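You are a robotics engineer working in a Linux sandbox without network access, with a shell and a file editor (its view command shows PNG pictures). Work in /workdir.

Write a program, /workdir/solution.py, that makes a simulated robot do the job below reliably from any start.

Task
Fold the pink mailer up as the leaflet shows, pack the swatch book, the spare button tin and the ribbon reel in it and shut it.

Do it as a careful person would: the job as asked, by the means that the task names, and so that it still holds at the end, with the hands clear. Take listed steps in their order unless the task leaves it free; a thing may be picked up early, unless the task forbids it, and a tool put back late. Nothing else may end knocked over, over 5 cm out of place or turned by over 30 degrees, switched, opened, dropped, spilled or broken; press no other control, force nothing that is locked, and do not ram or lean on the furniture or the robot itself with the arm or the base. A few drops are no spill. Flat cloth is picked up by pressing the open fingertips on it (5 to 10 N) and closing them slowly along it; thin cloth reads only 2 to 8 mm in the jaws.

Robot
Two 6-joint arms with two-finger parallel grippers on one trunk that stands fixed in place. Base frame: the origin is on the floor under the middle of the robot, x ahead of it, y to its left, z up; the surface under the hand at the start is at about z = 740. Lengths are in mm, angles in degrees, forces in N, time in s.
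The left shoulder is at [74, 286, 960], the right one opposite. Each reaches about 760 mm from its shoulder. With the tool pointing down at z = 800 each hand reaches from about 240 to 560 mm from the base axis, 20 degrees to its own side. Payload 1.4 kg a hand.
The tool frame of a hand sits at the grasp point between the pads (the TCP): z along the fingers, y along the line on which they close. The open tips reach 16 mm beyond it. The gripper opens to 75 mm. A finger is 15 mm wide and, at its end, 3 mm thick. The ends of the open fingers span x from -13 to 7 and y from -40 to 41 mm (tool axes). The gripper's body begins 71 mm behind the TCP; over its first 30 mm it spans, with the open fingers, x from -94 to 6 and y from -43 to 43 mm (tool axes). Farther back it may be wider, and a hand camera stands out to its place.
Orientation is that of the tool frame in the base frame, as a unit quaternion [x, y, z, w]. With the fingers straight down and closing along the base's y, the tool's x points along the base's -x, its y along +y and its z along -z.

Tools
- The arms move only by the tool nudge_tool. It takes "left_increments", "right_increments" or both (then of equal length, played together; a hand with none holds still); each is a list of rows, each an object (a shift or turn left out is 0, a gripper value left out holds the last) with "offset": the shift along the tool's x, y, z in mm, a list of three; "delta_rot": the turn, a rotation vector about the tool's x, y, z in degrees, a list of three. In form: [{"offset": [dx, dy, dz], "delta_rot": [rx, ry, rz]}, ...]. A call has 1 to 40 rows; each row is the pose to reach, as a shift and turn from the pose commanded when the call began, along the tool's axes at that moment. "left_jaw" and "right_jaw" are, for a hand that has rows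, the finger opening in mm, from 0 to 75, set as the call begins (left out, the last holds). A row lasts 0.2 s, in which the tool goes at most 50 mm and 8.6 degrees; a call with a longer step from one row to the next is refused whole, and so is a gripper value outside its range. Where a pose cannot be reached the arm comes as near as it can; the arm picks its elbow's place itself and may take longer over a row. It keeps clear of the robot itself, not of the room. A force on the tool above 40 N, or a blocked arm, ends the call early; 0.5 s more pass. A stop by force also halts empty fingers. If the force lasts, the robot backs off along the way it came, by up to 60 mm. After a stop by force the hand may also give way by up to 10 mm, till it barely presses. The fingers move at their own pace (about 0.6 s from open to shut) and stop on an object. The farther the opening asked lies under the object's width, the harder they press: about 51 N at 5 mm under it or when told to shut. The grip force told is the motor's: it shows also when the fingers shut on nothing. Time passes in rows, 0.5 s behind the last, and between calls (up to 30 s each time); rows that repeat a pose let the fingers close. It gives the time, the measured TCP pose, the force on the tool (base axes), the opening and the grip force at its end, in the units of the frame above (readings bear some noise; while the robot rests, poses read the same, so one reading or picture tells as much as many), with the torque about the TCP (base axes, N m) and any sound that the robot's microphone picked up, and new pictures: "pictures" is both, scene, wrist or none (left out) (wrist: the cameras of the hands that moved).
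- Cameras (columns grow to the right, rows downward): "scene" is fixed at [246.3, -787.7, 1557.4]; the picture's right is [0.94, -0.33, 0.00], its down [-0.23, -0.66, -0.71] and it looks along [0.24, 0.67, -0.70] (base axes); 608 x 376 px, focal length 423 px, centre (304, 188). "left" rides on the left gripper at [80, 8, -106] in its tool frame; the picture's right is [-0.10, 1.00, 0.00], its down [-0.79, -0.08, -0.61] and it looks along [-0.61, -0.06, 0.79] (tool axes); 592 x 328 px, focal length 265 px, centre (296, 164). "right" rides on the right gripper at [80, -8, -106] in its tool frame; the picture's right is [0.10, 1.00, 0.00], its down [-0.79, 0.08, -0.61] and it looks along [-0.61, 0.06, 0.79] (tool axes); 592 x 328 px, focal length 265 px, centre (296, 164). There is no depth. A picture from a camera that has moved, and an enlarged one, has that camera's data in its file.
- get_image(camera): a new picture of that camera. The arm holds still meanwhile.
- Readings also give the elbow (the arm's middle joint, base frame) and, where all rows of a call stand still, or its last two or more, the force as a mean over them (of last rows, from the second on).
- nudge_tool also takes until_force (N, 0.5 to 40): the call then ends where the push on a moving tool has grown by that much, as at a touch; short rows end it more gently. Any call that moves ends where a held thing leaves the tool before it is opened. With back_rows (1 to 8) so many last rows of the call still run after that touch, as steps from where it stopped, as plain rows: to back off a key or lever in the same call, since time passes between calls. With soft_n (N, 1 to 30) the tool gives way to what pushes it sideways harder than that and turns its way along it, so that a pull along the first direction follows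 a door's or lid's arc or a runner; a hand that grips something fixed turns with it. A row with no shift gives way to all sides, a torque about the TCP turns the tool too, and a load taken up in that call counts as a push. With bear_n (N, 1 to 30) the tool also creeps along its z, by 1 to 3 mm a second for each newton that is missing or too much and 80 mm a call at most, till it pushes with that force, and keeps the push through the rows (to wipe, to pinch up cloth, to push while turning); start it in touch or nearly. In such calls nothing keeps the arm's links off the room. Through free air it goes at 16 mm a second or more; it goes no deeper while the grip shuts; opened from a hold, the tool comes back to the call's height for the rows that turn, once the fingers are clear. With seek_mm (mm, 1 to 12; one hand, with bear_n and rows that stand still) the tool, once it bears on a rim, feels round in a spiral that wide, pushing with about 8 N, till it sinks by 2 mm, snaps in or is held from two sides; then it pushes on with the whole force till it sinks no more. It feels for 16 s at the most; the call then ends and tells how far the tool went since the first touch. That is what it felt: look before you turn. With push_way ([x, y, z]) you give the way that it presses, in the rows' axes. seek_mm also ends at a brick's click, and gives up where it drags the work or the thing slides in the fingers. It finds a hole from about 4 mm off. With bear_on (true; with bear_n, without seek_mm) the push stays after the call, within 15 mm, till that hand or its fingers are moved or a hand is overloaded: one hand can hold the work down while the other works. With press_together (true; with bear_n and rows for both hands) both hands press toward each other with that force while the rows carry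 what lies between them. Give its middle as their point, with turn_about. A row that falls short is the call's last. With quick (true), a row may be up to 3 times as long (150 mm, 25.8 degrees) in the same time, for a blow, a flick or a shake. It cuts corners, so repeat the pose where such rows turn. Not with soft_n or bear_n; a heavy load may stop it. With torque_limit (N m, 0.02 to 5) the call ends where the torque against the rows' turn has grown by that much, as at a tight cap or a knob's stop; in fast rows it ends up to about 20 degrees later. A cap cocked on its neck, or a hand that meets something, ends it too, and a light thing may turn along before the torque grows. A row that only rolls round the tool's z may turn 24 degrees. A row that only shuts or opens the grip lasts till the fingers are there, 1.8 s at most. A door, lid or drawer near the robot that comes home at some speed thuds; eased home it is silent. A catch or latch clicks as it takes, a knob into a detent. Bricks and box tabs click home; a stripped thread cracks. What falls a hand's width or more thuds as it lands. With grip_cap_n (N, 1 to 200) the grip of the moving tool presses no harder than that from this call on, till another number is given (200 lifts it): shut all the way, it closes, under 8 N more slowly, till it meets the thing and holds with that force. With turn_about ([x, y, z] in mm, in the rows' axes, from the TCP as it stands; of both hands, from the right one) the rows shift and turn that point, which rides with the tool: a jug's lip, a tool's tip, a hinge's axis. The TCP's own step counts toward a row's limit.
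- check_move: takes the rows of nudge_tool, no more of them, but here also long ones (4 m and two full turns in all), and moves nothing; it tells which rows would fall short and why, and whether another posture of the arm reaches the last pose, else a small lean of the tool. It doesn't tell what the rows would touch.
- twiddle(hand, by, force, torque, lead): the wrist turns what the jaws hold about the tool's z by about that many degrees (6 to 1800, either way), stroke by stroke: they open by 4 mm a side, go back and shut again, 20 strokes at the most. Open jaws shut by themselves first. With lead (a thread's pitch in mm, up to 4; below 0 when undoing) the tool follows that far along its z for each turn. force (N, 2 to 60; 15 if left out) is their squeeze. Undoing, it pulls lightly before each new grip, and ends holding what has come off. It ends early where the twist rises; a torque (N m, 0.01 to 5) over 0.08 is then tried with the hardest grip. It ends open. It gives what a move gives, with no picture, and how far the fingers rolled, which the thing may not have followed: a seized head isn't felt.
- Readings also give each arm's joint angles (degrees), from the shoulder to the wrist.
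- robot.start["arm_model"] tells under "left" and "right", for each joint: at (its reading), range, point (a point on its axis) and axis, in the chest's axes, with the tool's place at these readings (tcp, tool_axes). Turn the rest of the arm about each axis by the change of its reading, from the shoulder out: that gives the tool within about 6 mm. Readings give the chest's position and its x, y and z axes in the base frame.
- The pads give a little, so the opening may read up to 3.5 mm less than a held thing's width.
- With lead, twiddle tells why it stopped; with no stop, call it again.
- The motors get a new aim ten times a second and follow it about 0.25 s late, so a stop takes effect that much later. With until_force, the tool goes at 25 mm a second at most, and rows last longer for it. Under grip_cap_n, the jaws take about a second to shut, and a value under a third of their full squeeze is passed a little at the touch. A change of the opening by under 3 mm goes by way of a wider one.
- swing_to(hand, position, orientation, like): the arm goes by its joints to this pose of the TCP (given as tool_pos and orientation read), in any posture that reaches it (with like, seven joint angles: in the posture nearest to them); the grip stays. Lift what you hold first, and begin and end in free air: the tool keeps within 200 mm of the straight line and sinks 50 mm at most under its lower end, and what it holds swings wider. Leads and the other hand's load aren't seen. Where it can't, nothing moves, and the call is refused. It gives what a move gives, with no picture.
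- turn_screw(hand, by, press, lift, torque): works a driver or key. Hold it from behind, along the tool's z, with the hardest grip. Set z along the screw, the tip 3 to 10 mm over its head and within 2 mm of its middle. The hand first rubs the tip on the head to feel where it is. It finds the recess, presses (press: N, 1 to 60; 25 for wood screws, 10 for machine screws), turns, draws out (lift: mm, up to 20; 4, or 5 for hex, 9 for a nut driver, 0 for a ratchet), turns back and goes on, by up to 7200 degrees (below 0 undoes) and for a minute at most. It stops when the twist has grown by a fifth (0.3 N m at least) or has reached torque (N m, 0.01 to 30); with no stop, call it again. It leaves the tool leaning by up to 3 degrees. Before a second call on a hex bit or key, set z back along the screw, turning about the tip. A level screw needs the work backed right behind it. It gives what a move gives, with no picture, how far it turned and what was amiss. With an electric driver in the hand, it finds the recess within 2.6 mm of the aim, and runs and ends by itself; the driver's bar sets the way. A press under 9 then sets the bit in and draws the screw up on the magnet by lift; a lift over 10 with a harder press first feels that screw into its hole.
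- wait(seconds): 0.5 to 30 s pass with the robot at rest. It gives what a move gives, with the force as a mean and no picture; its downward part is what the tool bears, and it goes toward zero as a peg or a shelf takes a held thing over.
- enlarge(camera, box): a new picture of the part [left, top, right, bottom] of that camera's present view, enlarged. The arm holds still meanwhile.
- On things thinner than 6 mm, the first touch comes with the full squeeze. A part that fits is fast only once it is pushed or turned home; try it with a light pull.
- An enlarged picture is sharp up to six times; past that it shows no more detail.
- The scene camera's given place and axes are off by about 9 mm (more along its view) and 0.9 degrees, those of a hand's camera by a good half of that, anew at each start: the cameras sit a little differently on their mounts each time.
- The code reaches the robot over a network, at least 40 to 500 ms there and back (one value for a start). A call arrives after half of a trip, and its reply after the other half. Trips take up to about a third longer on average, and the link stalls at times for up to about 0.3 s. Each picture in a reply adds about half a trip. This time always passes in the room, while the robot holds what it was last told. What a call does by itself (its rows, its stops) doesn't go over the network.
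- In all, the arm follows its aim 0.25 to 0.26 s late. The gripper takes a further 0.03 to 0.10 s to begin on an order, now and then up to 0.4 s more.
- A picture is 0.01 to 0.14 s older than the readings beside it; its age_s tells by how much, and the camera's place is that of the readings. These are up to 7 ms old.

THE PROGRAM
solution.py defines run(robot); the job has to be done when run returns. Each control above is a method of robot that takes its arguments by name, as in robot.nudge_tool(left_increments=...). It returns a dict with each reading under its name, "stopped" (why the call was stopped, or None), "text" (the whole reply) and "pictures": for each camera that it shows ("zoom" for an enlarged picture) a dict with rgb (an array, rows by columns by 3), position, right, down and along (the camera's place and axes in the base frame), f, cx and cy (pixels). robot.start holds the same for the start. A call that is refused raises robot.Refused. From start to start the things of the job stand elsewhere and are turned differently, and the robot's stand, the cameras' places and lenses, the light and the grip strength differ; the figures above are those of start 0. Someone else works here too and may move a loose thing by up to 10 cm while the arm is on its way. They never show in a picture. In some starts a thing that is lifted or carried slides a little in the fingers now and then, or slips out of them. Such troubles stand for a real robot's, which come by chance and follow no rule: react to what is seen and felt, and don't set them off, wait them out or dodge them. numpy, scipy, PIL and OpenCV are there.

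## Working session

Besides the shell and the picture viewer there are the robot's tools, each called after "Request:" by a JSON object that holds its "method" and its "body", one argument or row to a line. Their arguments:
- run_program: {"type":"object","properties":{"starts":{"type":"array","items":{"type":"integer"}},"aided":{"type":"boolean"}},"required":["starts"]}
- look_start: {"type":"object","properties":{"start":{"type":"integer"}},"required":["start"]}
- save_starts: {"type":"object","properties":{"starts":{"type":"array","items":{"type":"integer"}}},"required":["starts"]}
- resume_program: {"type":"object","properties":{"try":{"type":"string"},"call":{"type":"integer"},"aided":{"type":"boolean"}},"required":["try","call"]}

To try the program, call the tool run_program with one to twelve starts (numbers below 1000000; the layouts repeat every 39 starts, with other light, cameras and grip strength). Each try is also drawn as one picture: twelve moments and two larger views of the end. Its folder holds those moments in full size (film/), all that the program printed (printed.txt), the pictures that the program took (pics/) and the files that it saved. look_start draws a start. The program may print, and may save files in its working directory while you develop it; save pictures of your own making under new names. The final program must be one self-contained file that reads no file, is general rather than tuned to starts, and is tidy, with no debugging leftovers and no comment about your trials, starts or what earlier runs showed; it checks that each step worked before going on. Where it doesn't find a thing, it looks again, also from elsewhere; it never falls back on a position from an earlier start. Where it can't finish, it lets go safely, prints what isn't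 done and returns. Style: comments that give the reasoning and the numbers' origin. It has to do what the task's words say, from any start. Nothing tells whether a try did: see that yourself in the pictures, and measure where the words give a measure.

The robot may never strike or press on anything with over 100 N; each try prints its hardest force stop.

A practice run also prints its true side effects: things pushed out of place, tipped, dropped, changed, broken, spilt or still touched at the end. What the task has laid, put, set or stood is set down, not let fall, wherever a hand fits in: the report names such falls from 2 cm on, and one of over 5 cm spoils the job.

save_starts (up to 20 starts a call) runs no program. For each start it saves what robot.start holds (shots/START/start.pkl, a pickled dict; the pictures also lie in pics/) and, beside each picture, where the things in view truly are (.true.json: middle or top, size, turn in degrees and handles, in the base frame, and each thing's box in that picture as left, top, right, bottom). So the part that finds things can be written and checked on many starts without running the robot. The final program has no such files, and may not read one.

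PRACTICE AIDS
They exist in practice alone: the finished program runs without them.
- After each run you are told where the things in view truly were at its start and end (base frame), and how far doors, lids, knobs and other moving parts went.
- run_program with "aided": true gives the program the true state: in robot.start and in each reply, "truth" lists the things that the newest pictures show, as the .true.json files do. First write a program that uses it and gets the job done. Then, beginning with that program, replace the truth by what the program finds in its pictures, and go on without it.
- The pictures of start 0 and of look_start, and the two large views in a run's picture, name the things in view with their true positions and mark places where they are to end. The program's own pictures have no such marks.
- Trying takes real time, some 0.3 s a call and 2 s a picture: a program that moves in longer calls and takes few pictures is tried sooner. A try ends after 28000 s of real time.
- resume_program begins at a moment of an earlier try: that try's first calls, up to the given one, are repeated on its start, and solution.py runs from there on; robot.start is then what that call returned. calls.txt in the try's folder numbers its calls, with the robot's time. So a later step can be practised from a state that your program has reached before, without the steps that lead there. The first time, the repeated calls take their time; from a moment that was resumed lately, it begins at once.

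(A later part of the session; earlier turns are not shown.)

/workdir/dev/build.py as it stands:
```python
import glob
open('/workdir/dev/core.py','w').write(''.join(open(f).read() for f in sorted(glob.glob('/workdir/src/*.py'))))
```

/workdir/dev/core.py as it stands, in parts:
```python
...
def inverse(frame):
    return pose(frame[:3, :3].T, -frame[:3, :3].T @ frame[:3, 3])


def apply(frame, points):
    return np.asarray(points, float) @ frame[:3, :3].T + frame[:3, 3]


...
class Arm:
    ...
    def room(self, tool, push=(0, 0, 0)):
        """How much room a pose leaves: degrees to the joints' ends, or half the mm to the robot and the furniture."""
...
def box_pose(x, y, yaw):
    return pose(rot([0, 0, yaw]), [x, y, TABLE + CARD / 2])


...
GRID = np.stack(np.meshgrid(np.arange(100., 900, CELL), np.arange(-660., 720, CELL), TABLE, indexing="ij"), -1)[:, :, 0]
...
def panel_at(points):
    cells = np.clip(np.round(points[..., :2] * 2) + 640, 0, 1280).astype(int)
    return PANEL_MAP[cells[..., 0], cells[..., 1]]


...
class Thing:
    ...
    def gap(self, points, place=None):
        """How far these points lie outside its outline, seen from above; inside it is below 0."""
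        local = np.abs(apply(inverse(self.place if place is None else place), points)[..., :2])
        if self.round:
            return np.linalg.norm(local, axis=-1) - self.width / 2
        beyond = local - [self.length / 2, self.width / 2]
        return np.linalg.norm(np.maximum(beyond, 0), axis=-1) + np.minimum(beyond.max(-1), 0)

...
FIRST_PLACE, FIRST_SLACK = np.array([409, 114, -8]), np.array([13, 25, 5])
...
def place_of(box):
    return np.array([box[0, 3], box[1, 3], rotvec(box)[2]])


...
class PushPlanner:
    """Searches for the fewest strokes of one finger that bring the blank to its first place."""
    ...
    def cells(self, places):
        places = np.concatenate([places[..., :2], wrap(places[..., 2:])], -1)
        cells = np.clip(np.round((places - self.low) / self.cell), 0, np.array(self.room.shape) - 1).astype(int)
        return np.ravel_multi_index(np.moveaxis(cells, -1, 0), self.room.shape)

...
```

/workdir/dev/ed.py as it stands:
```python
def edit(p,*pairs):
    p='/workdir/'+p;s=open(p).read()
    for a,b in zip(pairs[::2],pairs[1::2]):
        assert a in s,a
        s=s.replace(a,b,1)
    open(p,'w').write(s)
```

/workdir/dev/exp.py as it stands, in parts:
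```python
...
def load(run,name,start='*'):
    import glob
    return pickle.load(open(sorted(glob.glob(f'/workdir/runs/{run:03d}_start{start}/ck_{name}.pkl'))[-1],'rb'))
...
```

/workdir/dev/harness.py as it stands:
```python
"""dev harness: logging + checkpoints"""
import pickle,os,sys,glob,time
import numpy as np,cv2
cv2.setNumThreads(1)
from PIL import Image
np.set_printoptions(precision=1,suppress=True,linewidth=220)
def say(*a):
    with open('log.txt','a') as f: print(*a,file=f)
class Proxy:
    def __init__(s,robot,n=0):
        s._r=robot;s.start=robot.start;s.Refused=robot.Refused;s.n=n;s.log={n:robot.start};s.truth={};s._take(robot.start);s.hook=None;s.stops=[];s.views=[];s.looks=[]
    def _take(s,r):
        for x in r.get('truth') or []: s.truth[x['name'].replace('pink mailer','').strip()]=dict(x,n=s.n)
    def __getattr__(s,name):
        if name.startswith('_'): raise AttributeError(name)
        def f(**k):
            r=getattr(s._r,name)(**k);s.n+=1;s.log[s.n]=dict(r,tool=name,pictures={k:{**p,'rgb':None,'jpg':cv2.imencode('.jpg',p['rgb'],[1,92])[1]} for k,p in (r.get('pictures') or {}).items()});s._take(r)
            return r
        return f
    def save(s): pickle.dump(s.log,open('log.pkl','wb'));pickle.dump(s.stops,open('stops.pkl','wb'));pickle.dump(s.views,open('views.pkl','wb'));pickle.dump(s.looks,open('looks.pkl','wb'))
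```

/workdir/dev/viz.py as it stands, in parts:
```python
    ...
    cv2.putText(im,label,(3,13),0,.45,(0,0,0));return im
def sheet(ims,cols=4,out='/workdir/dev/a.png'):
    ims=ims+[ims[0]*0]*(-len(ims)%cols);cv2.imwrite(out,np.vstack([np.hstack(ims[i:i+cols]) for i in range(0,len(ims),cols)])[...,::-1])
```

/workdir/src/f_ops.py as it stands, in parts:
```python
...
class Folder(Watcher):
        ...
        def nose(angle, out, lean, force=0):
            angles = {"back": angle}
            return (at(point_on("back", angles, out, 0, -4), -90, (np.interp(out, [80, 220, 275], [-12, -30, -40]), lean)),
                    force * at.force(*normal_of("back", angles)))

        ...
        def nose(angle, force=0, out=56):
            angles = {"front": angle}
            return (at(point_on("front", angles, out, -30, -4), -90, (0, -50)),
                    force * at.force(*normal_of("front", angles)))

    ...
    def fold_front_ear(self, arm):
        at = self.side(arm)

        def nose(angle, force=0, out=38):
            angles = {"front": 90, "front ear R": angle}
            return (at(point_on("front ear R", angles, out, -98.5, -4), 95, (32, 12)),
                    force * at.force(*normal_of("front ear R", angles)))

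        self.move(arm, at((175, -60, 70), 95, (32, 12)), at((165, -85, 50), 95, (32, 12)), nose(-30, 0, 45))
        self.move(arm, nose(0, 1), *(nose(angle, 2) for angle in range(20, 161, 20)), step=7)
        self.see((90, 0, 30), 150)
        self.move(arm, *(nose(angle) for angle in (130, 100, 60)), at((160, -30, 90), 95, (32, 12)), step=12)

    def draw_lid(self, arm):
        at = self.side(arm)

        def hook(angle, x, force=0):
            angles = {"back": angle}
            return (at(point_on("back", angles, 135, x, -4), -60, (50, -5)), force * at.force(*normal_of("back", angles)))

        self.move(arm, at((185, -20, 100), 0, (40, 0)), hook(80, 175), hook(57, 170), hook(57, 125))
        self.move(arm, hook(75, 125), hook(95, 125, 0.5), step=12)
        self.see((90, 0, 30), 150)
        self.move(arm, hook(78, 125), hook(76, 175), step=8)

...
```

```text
truly, parts that move: pink mailer left wall top turns from 90 (shut) to 0 (open) degrees: 0 at the start, 0 to 0 on the way, 0 at the end; pink mailer left inner wall turns from 90 (shut) to 0 (open) degrees: 0 at the start, 0 to 0 on the way, 0 at the end; pink mailer left outer wall turns from 90 (shut) to 0 (open) degrees: -0 at the start, -0 to -0 on the way, -0 at the end; pink mailer left front ear turns from 90 (shut) to 0 (open) degrees: -0 at the start, -0 to -0 on the way, -0 at the end; pink mailer left back ear turns from 90 (shut) to 0 (open) degrees: 0 at the start, 0 to 0 on the way, 0 at the end; pink mailer front wall turns from 90 (shut) to 0 (open) degrees: 0 at the start, 0 to 0 on the way, 0 at the end; pink mailer left lid wing turns from 90 (shut) to 0 (open) degrees: 0 at the start, 0 to 0 on the way, 0 at the end; pink mailer back wall turns from 90 (shut) to 0 (open) degrees: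 -0 at the start, -0 to -0 on the way, -0 at the end
TROUBLE there is no room to push the mailer to where it can be folded
reached start

start 36: the program ran to its end; ended at 622 s after 283 calls; force stops 0; side effects: mailer front is still touched; picture: runs/068_start36/film.png
truly, at the start (base frame, mm): pink mailer middle [411.0, 67.0, 741.0], turned -89.0 degrees; swatch book middle [556.0, 295.0, 748.0], turned -53.0 degrees; pink mailer inside top [415.0, 67.0, 743.0], turned -89.0 degrees; spare button tin middle [301.0, -125.0, 748.0], turned -85.0 degrees; ribbon reel middle [342.0, -296.0, 748.0], turned -170.0 degrees; pink mailer front wall middle [318.0, 65.0, 741.0], turned to -0.0 degrees (shut 90.0, open 0.0); pink mailer left front ear middle [317.0, 181.0, 741.0], turned to -0.0 degrees (shut 90.0, open 0.0); pink mailer right front ear middle [321.0, -50.0, 741.0], turned to -0.0 degrees (shut 90.0, open 0.0); pink mailer right inner wall middle [414.0, -142.0, 741.0], turned to 0.0 degrees (shut 90.0, open 0.0); pink mailer right wall top middle [414.0, -103.0, 741.0], turned to 0.0 degrees (shut 90.0, open 0.0); pink mailer right outer wall middle [413.0, -63.0, 741.0], turned to -0.0 degrees (shut 90.0, open 0.0); pink mailer left outer wall middle [408.0, 197.0, 741.0], turned to -0.0 degrees (shut 90.0, open 0.0); pink mailer left wall top middle [407.0, 237.0, 741.0], turned to 0.0 degrees (shut 90.0, open 0.0); pink mailer left inner wall middle [407.0, 276.0, 741.0], turned to 0.0 degrees (shut 90.0, open 0.0); pink mailer back wall middle [504.0, 69.0, 741.0], turned to -0.0 degrees (shut 90.0, open 0.0); pink mailer left back ear middle [500.0, 184.0, 741.0], turned to 0.0 degrees (shut 90.0, open 0.0)
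truly, at the end (base frame, mm): pink mailer middle [387.0, 2.0, 742.0], turned -89.0 degrees; pink mailer inside top [391.0, 2.0, 743.0], turned -89.0 degrees; ribbon reel middle [325.0, -439.0, 748.0], turned -170.0 degrees; pink mailer left front ear middle [323.0, 115.0, 777.0], turned to -12.1 degrees (shut 90.0, open 0.0); pink mailer front wall middle [331.0, 1.0, 778.0], turned to 90.2 degrees (shut 90.0, open 0.0); pink mailer left outer wall middle [385.0, 132.0, 742.0], turned to 0.2 degrees (shut 90.0, open 0.0); pink mailer left wall top middle [384.0, 172.0, 742.0], turned to -0.1 degrees (shut 90.0, open 0.0); pink mailer back wall middle [461.0, 3.0, 774.0], turned to 61.3 degrees (shut 90.0, open 0.0); pink mailer left back ear middle [462.0, 118.0, 771.0], turned to -8.6 degrees (shut 90.0, open 0.0); pink mailer left inner wall middle [383.0, 211.0, 742.0], turned to -0.0 degrees (shut 90.0, open 0.0); pink mailer right front ear middle [332.0, -114.0, 777.0], turned to -1.7 degrees (shut 90.0, open 0.0); pink mailer right back ear middle [440.0, -88.0, 784.0], turned to 87.1 degrees (shut 90.0, open 0.0); pink mailer left lid wing middle [503.0, 113.0, 853.0], turned to 0.0 degrees (shut 90.0, open 0.0); pink mailer lid middle [506.0, 4.0, 853.0], turned to -0.7 degrees (shut 90.0, open 0.0); pink mailer right outer wall middle [389.0, -128.0, 742.0], turned to 0.4 degrees (shut 90.0, open 0.0); pink mailer right wall top middle [390.0, -168.0, 742.0], turned to -0.1 degrees (shut 90.0, open 0.0)
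truly, parts that move: pink mailer front wall turns from 90 (shut) to 0 (open) degrees: -0 at the start, -0 to 148.1 on the way, 90.2 at the end; pink mailer left front ear turns from 90 (shut) to 0 (open) degrees: -0 at the start, -30.5 to -0 on the way, -12.1 at the end; pink mailer right front ear turns from 90 (shut) to 0 (open) degrees: -0 at the start, -30.5 to -0 on the way, -1.7 at the end; pink mailer right inner wall turns from 90 (shut) to 0 (open) degrees: 0 at the start, 0 to 0.1 on the way, -0 at the end; pink mailer right wall top turns from 90 (shut) to 0 (open) degrees: 0 at the start, -0.1 to 0 on the way, -0.1 at the end; pink mailer right outer wall turns from 90 (shut) to 0 (open) degrees: -0 at the start, -0 to 0.4 on the way, 0.4 at the end; pink mailer left outer wall turns from 90 (shut) to 0 (open) degrees: -0 at the start, -0 to 0.2 on the way, 0.2 at the end; pink mailer left wall top turns from 90 (shut) to 0 (open) degrees: 0 at the start, -0.1 to 0 on the way, -0.1 at the end
TROUBLE the mailer's front ear R does not stay folded
reached C
```

```bash
cd /workdir; awk '/CKPT C/{f=1} f' runs/068_start2/log.txt | sed -n 1,22p | cut -c1-150; grep -h "AGAIN\|took\|TROUBLE\|stopped" runs/068_start32/log.txt; grep -c AGAIN runs/068_*/log.txt; grep -h "stopped" runs/068_*/log.txt | cut -c1-140; grep "CKPT C" runs/068_*/log.txt
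python3 - <<'EOF'
import sys; sys.path.insert(0,'/workdir/dev')
from ed import edit
edit('src/f_ops.py','nose(-30, 0, 45))','nose(-30, 0, 45), jaw=0)','hook(57, 170), hook(57, 125))','hook(57, 170), hook(57, 125), jaw=0)')
EOF
python3 dev/build.py; cd dev; cat > t3.py <<'EOF'
from exp import *
from viz import sheet
B=load(68,'start',32)[1];print(place_of(B.box),[place_of(t.place) for t in B.things],B.left.wall,B.right.wall)
P=PushPlanner(B.table,B.things,FIRST_PLACE,B.arms.values())
im=np.repeat(np.clip(B.table*1.+128*(B.table>0),0,255).astype('u1')[...,None],3,2)
im[P.reach[1],0]//=2;im[P.reach[-1],2]//=2
im[panel_at(apply(inverse(B.box),GRID))>0,1]//=2
im[panel_at(apply(inverse(box_pose(*FIRST_PLACE)),GRID))>0]//=2
for t in B.things: im[t.gap(GRID)<0]=(255,0,0)
print(P.room.flat[P.cells(place_of(B.box))],P.room.flat[P.cells(FIRST_PLACE)])
sheet([cv2.resize(im[::-1,::-1],None,fx=2,fy=2)],1)
EOF
python3 t3.py
```

```text
CKPT C 231
[232] r 170,89,25 off -0,1,1 F 0.4,0.1,0.3 o0 
[233] r 128,89,20 off 3,-1,-0 F -0.6,-0.0,-0.3 o0 
[234] r 88,19,21 off -3,-4,-1 F -0.1,-0.0,1.3 o0 
[235] r 200,-4,69 off -0,-4,-1 F 0.4,0.0,0.4 o0 
[236] r 138,45,28 off 3,-1,-2 F -0.7,0.7,-0.7 o0 
[237] r 54,71,30 off 5,7,2 F -2.0,2.2,-2.6 o0 
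   SEE 238: box 390 2 741 -90.0 0 back=45 RbackE=172
[239] r 164,8,58 off -1,-2,-2 F 0.4,-0.4,0.6 o0 
[240] r 220,-60,228 off 0,-1,-0 F -0.2,0.1,-0.5 o75 
   SEE 243: box 390 2 742 -90.0 0 LbackE=-7 back=62 RbackE=90
   LOOK right [376.8   2.7 -89.7] prior off [0.2 0.3] 0.3 {'back ear R': 90}
[244] r 129,-81,42 off 2,1,-0 F -0.4,0.0,-0.4 o75 
[245] r 58,-55,38 off 2,-16,-4 F 0.4,-0.2,1.2 o75 
   SEE 246: box 390 2 742 -90.0 0 RfrontE=-2
[247] r 160,-30,89 off 0,0,-1 F -0.5,-0.1,-1.3 o75 
[248] r 219,-57,228 off -1,0,-0 F 0.1,-0.2,0.3 o75 
   SEE 251: box 390 2 742 -90.0 0 back=61 RfrontE=-3 RbackE=87
   LOOK right [376.8   3.  -89.6] prior off [ 0.2 -0.1] -0.1 {'front ear R': -3}
[252] r 129,-83,42 off 2,-1,0 F -0.2,0.2,0.3 o75 
[253] r 56,-55,40 off 1,-15,-2 F 0.3,-0.0,0.7 o75 
   SEE 254: box 390 2 742 -90.0 0 RfrontE=-2
   took [ 542.2 -158.3    0. ] true [ 540.1 -162.3   21.2] lean 0
   took [323.4 -21.1   0. ] true [320.6 -22.1  94.2] lean 0
TROUBLE there is no room to push the mailer to where it can be folded
runs/068_start11/log.txt:0
runs/068_start16/log.txt:0
runs/068_start18/log.txt:0
runs/068_start2/log.txt:0
runs/068_start22/log.txt:0
runs/068_start25/log.txt:1
runs/068_start26/log.txt:1
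runs/068_start3/log.txt:1
runs/068_start32/log.txt:0
runs/068_start36/log.txt:0
runs/068_start7/log.txt:0
runs/068_start9/log.txt:0
runs/068_start11/log.txt:CKPT C 238
runs/068_start16/log.txt:CKPT C 216
runs/068_start18/log.txt:CKPT C 212
runs/068_start2/log.txt:CKPT C 231
runs/068_start22/log.txt:CKPT C 245
runs/068_start25/log.txt:CKPT C 264
runs/068_start26/log.txt:CKPT C 235
runs/068_start3/log.txt:CKPT C 250
runs/068_start36/log.txt:CKPT C 244
runs/068_start7/log.txt:CKPT C 225
runs/068_start9/log.txt:CKPT C 245
[463.8 209.4 -12. ] [array([337., 570.,  34.]), array([ 404., -388.,    0.]), array([ 320., -388.,    0.])] 731.0 554.0
32.0 -40.78759765625
```

View /workdir/dev/a.png

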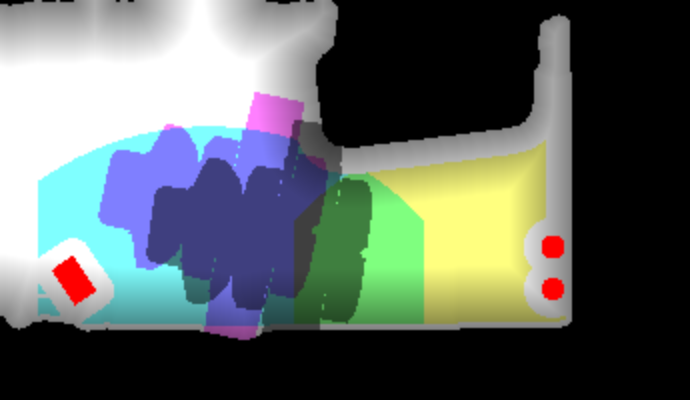

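```bash
cd /workdir && wc -l src/*.py dev/exp.py && cat solution.py
```

```text
    80 src/a_geom.py
   177 src/b_arm.py
   151 src/c_motion.py
    62 src/d_blank.py
   227 src/e1_vision.py
   161 src/e2_calibrate.py
   117 src/e3_things.py
    33 src/e4_look.py
   491 src/f_ops.py
   197 src/g_items.py
   179 src/h_push.py
   102 dev/exp.py
  1977 total
import sys,time
sys.path.insert(0,'/workdir/dev')
from exp import *
def go(B):
    B.work()
run=main(go,None)
```

```bash
cd /workdir && cat src/a_geom.py src/b_arm.py src/c_motion.py
```

```text
import math
import re

import cv2
import numpy as np
from scipy.spatial.transform import Rotation

# ---------------------------------------------------------------- geometry helpers

EX, EY, EZ = np.eye(3)


def rot(vector):
    """Rotation matrix of a rotation vector in degrees."""
    return cv2.Rodrigues(np.radians(np.asarray(vector, float)))[0]


def rotvec(matrix):
    return np.degrees(Rotation.from_matrix(matrix[:3, :3]).as_rotvec())


def pose(matrix=None, origin=(0, 0, 0)):
    out = np.eye(4)
    if matrix is not None:
        out[:3, :3] = matrix
    out[:3, 3] = origin
    return out


def inverse(frame):
    return pose(frame[:3, :3].T, -frame[:3, :3].T @ frame[:3, 3])


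def apply(frame, points):
    return np.asarray(points, float) @ frame[:3, :3].T + frame[:3, 3]


def shifted(frame, shift):
    return pose(frame[:3, :3], frame[:3, 3] + shift)


def turn_about(point, vector):
    matrix = rot(vector)
    return pose(matrix, point - matrix @ point)


def unit(vector):
    vector = np.asarray(vector, float)
    return vector / np.linalg.norm(vector, axis=-1, keepdims=True)


def wrap(angle):
    return (angle + 180) % 360 - 180


def sind(angle):
    return math.sin(math.radians(angle))


def cosd(angle):
    return math.cos(math.radians(angle))


def between(first, second, share):
    step = rotvec(first[:3, :3].T @ second[:3, :3])
    return pose(first[:3, :3] @ rot(share * step), first[:3, 3] + share * (second[:3, 3] - first[:3, 3]))


def distance(first, second):
    """How far two poses lie apart: (mm, degrees)."""
    return (np.linalg.norm(first[:3, 3] - second[:3, 3]),
            np.linalg.norm(rotvec(first[:3, :3].T @ second[:3, :3])))


class Trouble(Exception):
    """A step did not work."""


class Stopped(Trouble):
    """The robot ended a move because the hand met something."""


# ---------------------------------------------------------------- arm model

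# Link lengths and joint ranges are those of robot.start["arm_model"].
SIDES = {"left": 1, "right": -1}
JOINT_RANGE = np.array([[-148, 173], [-88, 118], [22, 175], [-88, 88], [2, 178], [-118, 118.]])
UPPER_ARM, FOREARM, FOREARM_RISE, WRIST, HAND, HAND_OFFSET = 264, 245, 60, 74, 166.3, 44
TOOL_AT_ZERO = np.array([[0, 0, 1.], [0, 1, 0], [-1, 0, 0]])
DOWN = np.diag([-1., 1, -1])
TIP = 16                                    # the fingertips reach this far beyond the TCP
# Degrees by which friction keeps each joint behind its aim, and the joints' stiffness in N mm a degree.
FRICTION_LAG = np.array([0.25, 0.6, 0.55, 0.35, 0.42, 0.42])
STIFFNESS = np.radians([80e3, 80e3, 80e3, 10e3, 10e3, 10e3])
# One sigma of what is unknown of an arm: joint zeros (deg), camera mount (deg, mm), sag (deg a N m),
# play under gravity (deg), link lengths (mm), stand (deg, mm), play behind the last motion (deg).
ARM_SIGMA = np.r_[0.7, 0.8, 1.2, 4, 2, 4, [0.5] * 3, [3.5] * 3, 0.07, 0.2, 0.5, 0.8, 0.06, 0.1, 0.15, 0.15,
                  [2] * 3, 0.4, 0.6, 0.2, 12, 6, 3, [0.06] * 6]
PLAY = np.array([0.15, 0.05, 0.02, 0.05, 0.1, 0.1])
# The stand that carries the arms, with the margin that the robot keeps from it (found with check_move).
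STAND_X, STAND_Z = 160, 860
OWN_ARM = 80                                # the camera stays this far from the middle of its own shoulder and upper arm
WALL = 540                                  # until the table's ends have been seen, the hands stay this near its middle
# Balls (tool x, y, z, radius) that cover the camera, the gripper's body and the wrist.
HAND_BALLS = np.array([[87, 0, -115, 24], [-75, 30, -80, 20], [-75, -30, -80, 20], [-15, 30, -80, 20],
                       [-15, -30, -80, 20], [-44, 0, -115, 38], [-44, 0, -166, 48]])


def chain(side, q, stretch=(0, 0, 0)):
    """Tool pose, and a point on and the direction of each joint's axis."""
    foot = np.array([60, 300. * side, 960])
    turned = rot([0, 0, -side * q[0]])
    shoulder = foot + 20 * turned[:, 0]
    across = turned[:, 1]
    elbow = shoulder + turned @ rot([0, q[1], 0]) @ [0, 0, UPPER_ARM + stretch[0]]
    wrist = elbow + turned @ rot([0, q[1] + q[2] - 90, 0]) @ [FOREARM + stretch[1], 0, FOREARM_RISE]
    pitched = turned @ rot([0, q[1] + q[2] + q[3] - 90, 0])
    knuckle = wrist + (WRIST + stretch[2]) * pitched[:, 0]
    hand = pitched @ rot([0, 0, side * (q[4] - 90)]) @ rot([-side * q[5], 0, 0])
    tool = pose(hand @ TOOL_AT_ZERO, knuckle + hand @ [HAND, 0, -HAND_OFFSET])
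    return (tool, np.array([foot, shoulder, elbow, wrist, knuckle, knuckle]),
            np.array([-side * EZ, across, across, across, side * pitched[:, 2], -side * hand[:, 0]]))


def joints_for(side, tool):
    """Joint angles for a tool pose (elbow up), and the room left to the nearest limit (below 0: out of reach)."""
    knuckle = tool[:3, 3] - HAND * tool[:3, 2] - HAND_OFFSET * tool[:3, 0] - [60, 300 * side, 960]
    azimuth = math.atan2(knuckle[1], knuckle[0])
    hand = rot([0, 0, -math.degrees(azimuth)]) @ tool[:3, :3] @ TOOL_AT_ZERO.T
    yaw = math.asin(max(-1, min(1, hand[1, 0])))
    pitch = (math.atan2(-hand[2, 0], hand[0, 0]) + math.pi / 2) % (2 * math.pi) - math.pi / 2
    roll = math.atan2(-hand[1, 2], hand[1, 1])
    out = math.hypot(knuckle[0], knuckle[1]) - 20 - WRIST * math.cos(pitch)
    up = knuckle[2] + WRIST * math.sin(pitch)
    reach, lower = math.hypot(out, up), math.hypot(FOREARM, FOREARM_RISE)
    bend = math.acos(max(-1, min(1, (reach ** 2 - UPPER_ARM ** 2 - lower ** 2) / (2 * UPPER_ARM * lower))))
    shoulder = math.atan2(out, up) - math.atan2(lower * math.sin(bend), UPPER_ARM + lower * math.cos(bend))
    elbow = bend + math.atan2(FOREARM_RISE, FOREARM)
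    q = np.degrees([-side * azimuth, shoulder, elbow, pitch - shoulder - elbow + math.pi / 2,
                    math.pi / 2 + side * yaw, -side * roll])
    room = min((q - JOINT_RANGE[:, 0]).min(), (JOINT_RANGE[:, 1] - q).min())
    return q, room - max(0, reach - UPPER_ARM - lower)


def gravity_torque(side, q):
    """Rough torque of the links' weight on each joint in N m; only its course with the posture matters."""
    tool, at, axes = chain(side, q)
    centres = np.array([(at[1] + at[2]) / 2, (at[2] + at[3]) / 2, (at[3] + at[4]) / 2,
                        at[4] + 20 * tool[:3, 2], at[4] + 80 * tool[:3, 2]])
    weights = 9.81e-3 * np.array([1.5, 1.0, 0.45, 0.4, 0.7])
    levers = np.array([weights[j - 1:] @ (centres[j - 1:] - at[j]) for j in range(1, 5)])
    return axes[1:5, 1] * levers[:, 0] - axes[1:5, 0] * levers[:, 1]


def true_pose(side, q, errors, way=0, load=None):
    """Where the tool really is at the motor angles q, if the arm has these errors (see ARM_SIGMA)."""
    load = gravity_torque(side, q) if load is None else load
    real = q + errors[:6] + (errors[29:35] - PLAY) * way
    real[1:5] += errors[12:16] * load + errors[16:20] * np.tanh(load / 0.15)
    stand = shifted(turn_about(np.array([60, 300. * side, 960]), errors[23:26]), errors[26:29])
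    return stand @ chain(side, real, errors[20:23])[0]


def camera_mount(side, errors):
    """The hand camera (x right, y down, z along) in the tool frame: the stated mount plus its error."""
    along = unit([-0.609, -0.060 * side, 0.791])
    right = unit([-0.098 * side, 0.995, 0])
    stated = pose(np.c_[right, np.cross(along, right), along], [79.6, 7.8 * side, -106])
    return stated @ pose(rot(errors[6:9]), errors[9:12])


def hand_pose(tip, yaw=0, lean=(0, 0), finger=(0, 0)):
    """Tool pose that has the point `finger` (tool x, y) of the fingers' end at `tip`.

    At yaw 0 the camera is on the -x side; lean is the way (x, y) and the angle by which the wrist leans over.
    """
    axes = rot([-lean[1], lean[0], 0]) @ rot([0, 0, yaw]) @ DOWN
    return pose(axes, np.asarray(tip, float) - axes @ [finger[0], finger[1], TIP])


class Arm:
    """One arm: what it was told, what it reads, and the errors that turn readings into true poses."""

    def __init__(self, name, reading):
        self.name, self.side, self.end = name, SIDES[name], name[0].upper()
        self.errors = np.zeros(len(ARM_SIGMA))
        self.read(reading)
        self.aim = self.q.copy()            # the joint angles of the commanded pose
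        self.goal = self.q.copy()           # the same without the lead that makes up for friction
        self.way = np.zeros(6)              # the way each joint went last
        self.push = np.zeros(3)             # the force with which the fingertips are meant to push
        self.jaw = self.opening
        self.wall = WALL                    # how far to its own side the furniture begins
        self.anchor, self.weight = None, 0  # the pose in which it holds the mailer down, and the force

    def read(self, reading):
        stated = pose(Rotation.from_quat(reading[self.name + "_orientation"]).as_matrix(),
                      reading[self.name + "_tool_pos"])
        self.q = joints_for(self.side, stated)[0]
        self.opening = reading[self.name + "_opening"]
        self.joints = list(reading[self.name + "_joint angles"])

    def pose_at(self, q):
        return true_pose(self.side, q, self.errors)

    @property
    def pose(self):
        return true_pose(self.side, self.q, self.errors, self.way)

    @property
    def tip(self):
        return apply(self.pose, [0, 0, TIP])

    @property
    def target(self):
        return self.pose_at(self.goal - self.give(self.goal - self.give(self.goal, self.push), self.push))

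    def solve(self, tool):
        """Motor angles that truly bring the tool to this pose, and their room."""
        stated = tool
        for _ in range(3):
            stated = stated @ inverse(self.pose_at(joints_for(self.side, stated)[0])) @ tool
        return joints_for(self.side, stated)

    def room(self, tool, push=(0, 0, 0)):
        """How much room a pose leaves: degrees to the joints' ends, or half the mm to the robot and the furniture."""
        q, room = self.solve(tool)
        q = q + self.give(q, push)
        stated, at, axes = chain(self.side, q)
        room = min(room, (q - JOINT_RANGE[:, 0]).min(), (JOINT_RANGE[:, 1] - q).min())
        # Two more balls cover the wrist's motors, one of which stands out by 90 mm.
        motors, radii = [at[3], at[4] + 60 * self.side * axes[4]], np.r_[HAND_BALLS[:, 3], 45, 42]
        for frame in (tool, stated):
            x, y, z = np.r_[apply(frame, HAND_BALLS[:, :3]), motors].T
            gaps = np.minimum(np.hypot(np.maximum(x - STAND_X, 0), np.maximum(z - STAND_Z, 0)), self.wall - self.side * y)
            room = min(room, (gaps - radii).min() / 2)
        own = np.linspace([at[0] - 80 * EZ, at[1]], [at[0], at[2]], 6).reshape(-1, 3)
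        return min(room, (np.linalg.norm(own - apply(stated, HAND_BALLS[0, :3]), axis=1).min() - OWN_ARM) / 2)

    def give(self, q, force):
        """By how many degrees the soft joints give when the fingertips push with this force."""
        tool, at, axes = chain(self.side, q)
        return np.cross(axes, apply(tool, [0, 0, TIP]) - at) @ force / STIFFNESS

    def softness(self, q):
        """The matrix that turns a force on the fingertips into the mm by which they give."""
        tool, at, axes = chain(self.side, q)
        levers = np.cross(axes, apply(tool, [0, 0, TIP]) - at)
        return np.radians(levers.T / STIFFNESS) @ levers

    def force(self):
        """The force with which the fingertips push, from how far the joints stand off their aim."""
        tool, at, axes = chain(self.side, self.q)
        levers = np.radians(np.cross(axes, apply(tool, [0, 0, TIP]) - at))
        scale = np.radians(1) * STIFFNESS
        return np.linalg.lstsq(levers / (scale * FRICTION_LAG)[:, None], (self.goal - self.q) / FRICTION_LAG,
                               rcond=None)[0]


# ---------------------------------------------------------------- moving

class Robot:
    """Both arms, moved along paths of true poses."""

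    def __init__(self, robot):
        self.robot = robot
        self.arms = {name: Arm(name, robot.start) for name in SIDES}
        self.left, self.right = self.arms["left"], self.arms["right"]
        self.sounds = []
        self.box, self.angles = None, {}    # the mailer's frame and its hinges' angles, as far as they are known

    def other(self, arm):
        return self.left if arm is self.right else self.right

    def call(self, tool, **arguments):
        reply = getattr(self.robot, tool)(**arguments)
        if "left_tool_pos" in reply:
            for arm in self.arms.values():
                arm.read(reply)
        self.sounds += [str(value) for key, value in reply.items() if key == "heard"]
        return reply

    def line(self, arm, stations, step=25, turn=6, push=(0, 0, 0)):
        """Joint angles for rows along straight lines through these poses, while the push grows to `push`.

        A station is a pose, or a pose with a push of its own.
        """
        rows, last = [], arm.target
        for station in stations:
            goal, force = station if isinstance(station, tuple) else (station, push)
            force = np.asarray(force, float)
            far, angle = distance(last, goal)
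            q = arm.solve(goal)[0]
            far += distance(chain(arm.side, q + arm.give(q, force - arm.push))[0], chain(arm.side, q)[0])[0]
            count = max(1, math.ceil(max(far / step, angle / turn) - 1e-3))
            for share in np.arange(1, count + 1) / count:
                q, room = arm.solve(between(last, goal, share))
                if room < 1:
                    raise Trouble(f"the {arm.name} hand cannot reach {np.round(goal[:3, 3])}")
                rows.append(q + arm.give(q, arm.push + share * (force - arm.push)))
            last, arm.push = goal, force
        return rows

    def lead(self, rows):
        """For each arm rows of (goal, aim, way): the aim is ahead of the goal by each joint's friction lag."""
        led, parts = {}, 1
        for arm, path in rows.items():
            states = [(arm.goal, arm.aim, arm.way)]
            for q in path:
                way = np.clip(states[-1][2] + (q - states[-1][0]) / 0.15, -1, 1)
                states.append((q, q + FRICTION_LAG * way, way))
            tools = [chain(arm.side, aim)[0] for _, aim, _ in states]
            # A row may go 50 mm and 8.6 degrees; longer ones are split.
            parts = np.maximum(parts, np.ceil((np.array(list(map(distance, tools, tools[1:]))) / [47, 8.2]).max(1)))
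            led[arm] = np.array(states)
        return {arm: [row for k, count in enumerate(parts) for row in np.linspace(*states[k:k + 2], int(count) + 1)[1:]]
                for arm, states in led.items()}

    def play(self, rows, jaws=None, rest=0, **options):
        """Send rows of joint angles, {arm: rows}."""
        jaws = jaws or {}
        rows = {**{arm: [arm.goal] for arm in jaws}, **rows}
        count = max(map(len, rows.values())) + rest
        rows = self.lead({arm: path + path[-1:] * (count - len(path)) for arm, path in rows.items()})
        moving, resumed = list(rows), 0
        while any(rows.values()):
            arguments = dict(options)
            for arm, path in rows.items():
                back, steps = inverse(chain(arm.side, arm.aim)[0]), []
                for arm.goal, arm.aim, arm.way in path[:40]:
                    step = back @ chain(arm.side, arm.aim)[0]
                    steps.append({"offset": step[:3, 3].tolist(), "delta_rot": rotvec(step).tolist()})
                arguments[arm.name + "_increments"] = steps
                if arm in jaws:
                    arm.jaw = arguments[arm.name + "_jaw"] = float(jaws[arm])
            reply = self.call("nudge_tool", **arguments)
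            stop = reply["stopped"] or next((key for key in reply if "out of reach" in key), None)
            if not stop:
                rows = {arm: path[40:] for arm, path in rows.items()}
                continue
            row = re.search(r"row (\d+)", stop)
            done = int(row.group(1)) - 1 if row else 0
            rows = {arm: [goal for goal, _, _ in rows[arm][min(done, len(rows[arm]) - 1):]] if arm in rows
                    else [arm.goal] for arm in self.arms.values()}
            for arm in rows:
                self.take_stock(arm)
            resumed += 1
            # Card that snaps away from the fingers reads as a lost hold, and it may jolt the hand that stands still.
            # Neither is a reason to give up the move: the caller checks what came of it.
            harmless = "held thing left" in stop or any(f"({arm.name} hand)" in stop for arm in rows if arm not in moving)
            if not harmless or resumed > 4:
                for arm in rows:
                    arm.push = np.zeros(3)
                raise Stopped("a move ended early: " + stop)
            count = max(map(len, rows.values()))
            rows = self.lead({arm: list(np.linspace(arm.q, path[0], 5)[1:]) + path + path[-1:] * (count - len(path))
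                              for arm, path in rows.items()})

    def take_stock(self, arm):
        """A stop changes the commanded poses of both arms by an unknown amount. An absolute order makes it known."""
        arm.aim, arm.goal, arm.way = arm.q.copy(), arm.q.copy(), np.zeros(6)
        tool = chain(arm.side, arm.aim)[0]
        self.call("swing_to", hand=arm.name, position=tool[:3, 3].tolist(), like=arm.joints,
                  orientation=Rotation.from_matrix(tool[:3, :3]).as_quat().tolist())

    def move(self, arm, *stations, step=25, turn=6, jaw=None, rest=0, push=(0, 0, 0), **options):
        self.play({arm: self.line(arm, stations, step, turn, push)}, None if jaw is None else {arm: jaw}, rest, **options)

    def grip(self, arm, jaw, **options):
        self.play({}, {arm: jaw}, rest=3, **options)

    def swing(self, arm, goal, jaw=None, rest=0):
        """Go to a pose by the shortest way of the joints."""
        q, room = arm.solve(goal)
        if room < 1:
            raise Trouble(f"the {arm.name} hand cannot reach {np.round(goal[:3, 3])}")
        far = distance(arm.target, goal)
        count = int(max(np.abs(q - arm.goal).max() / 4.5, far[0] / 30, far[1] / 6)) + 1
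        self.play({arm: [arm.goal + (q - arm.goal) * (k + 1) / count for k in range(count)]},
                  None if jaw is None else {arm: jaw}, rest)

    def press_on(self, arm, goal, limit, slack=1.5, tries=3):
        """Push harder, up to `limit` N, until the soft arm has really brought the fingertips to this pose."""
        for _ in range(tries):
            short = apply(goal, [0, 0, TIP]) - arm.tip
            if np.linalg.norm(short) < slack:
                return True
            push = arm.push + np.linalg.solve(arm.softness(arm.q), short)
            self.move(arm, goal, step=5, push=push * min(1, limit / np.linalg.norm(push)))
        return np.linalg.norm(apply(goal, [0, 0, TIP]) - arm.tip) < slack

    def rise(self, arm, height):
        """Straight up, or as near to that as the arm reaches, till the fingertips are this high over the table."""
        target = arm.target
        up = max(0, TABLE + height - apply(target, [0, 0, TIP])[2])
        home = unit(([60, 300 * arm.side, 0] - target[:3, 3]) * [1, 1, 0])
        goals = [shifted(target, up * (EZ + slope * home)) for slope in (0, 0.2, 0.5, 1)]
        self.move(arm, next((goal for goal in goals if arm.room(goal) > 2), goals[-1]))

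    def back_off(self, arm):
        """After a stop: let go of any card, and draw the fingers out along their own line."""
        if 1 < arm.opening < 15:
            self.grip(arm, arm.opening + 15)
        goals = [arm.target @ pose(origin=(0, 0, -far)) for far in (70, 45, 20)]
        self.move(arm, next((goal for goal in goals if arm.room(goal) > 2), goals[-1]))

    def park(self, arm):
        self.swing(arm, hand_pose([330, 400 * arm.side, 930], -35 * arm.side))
```

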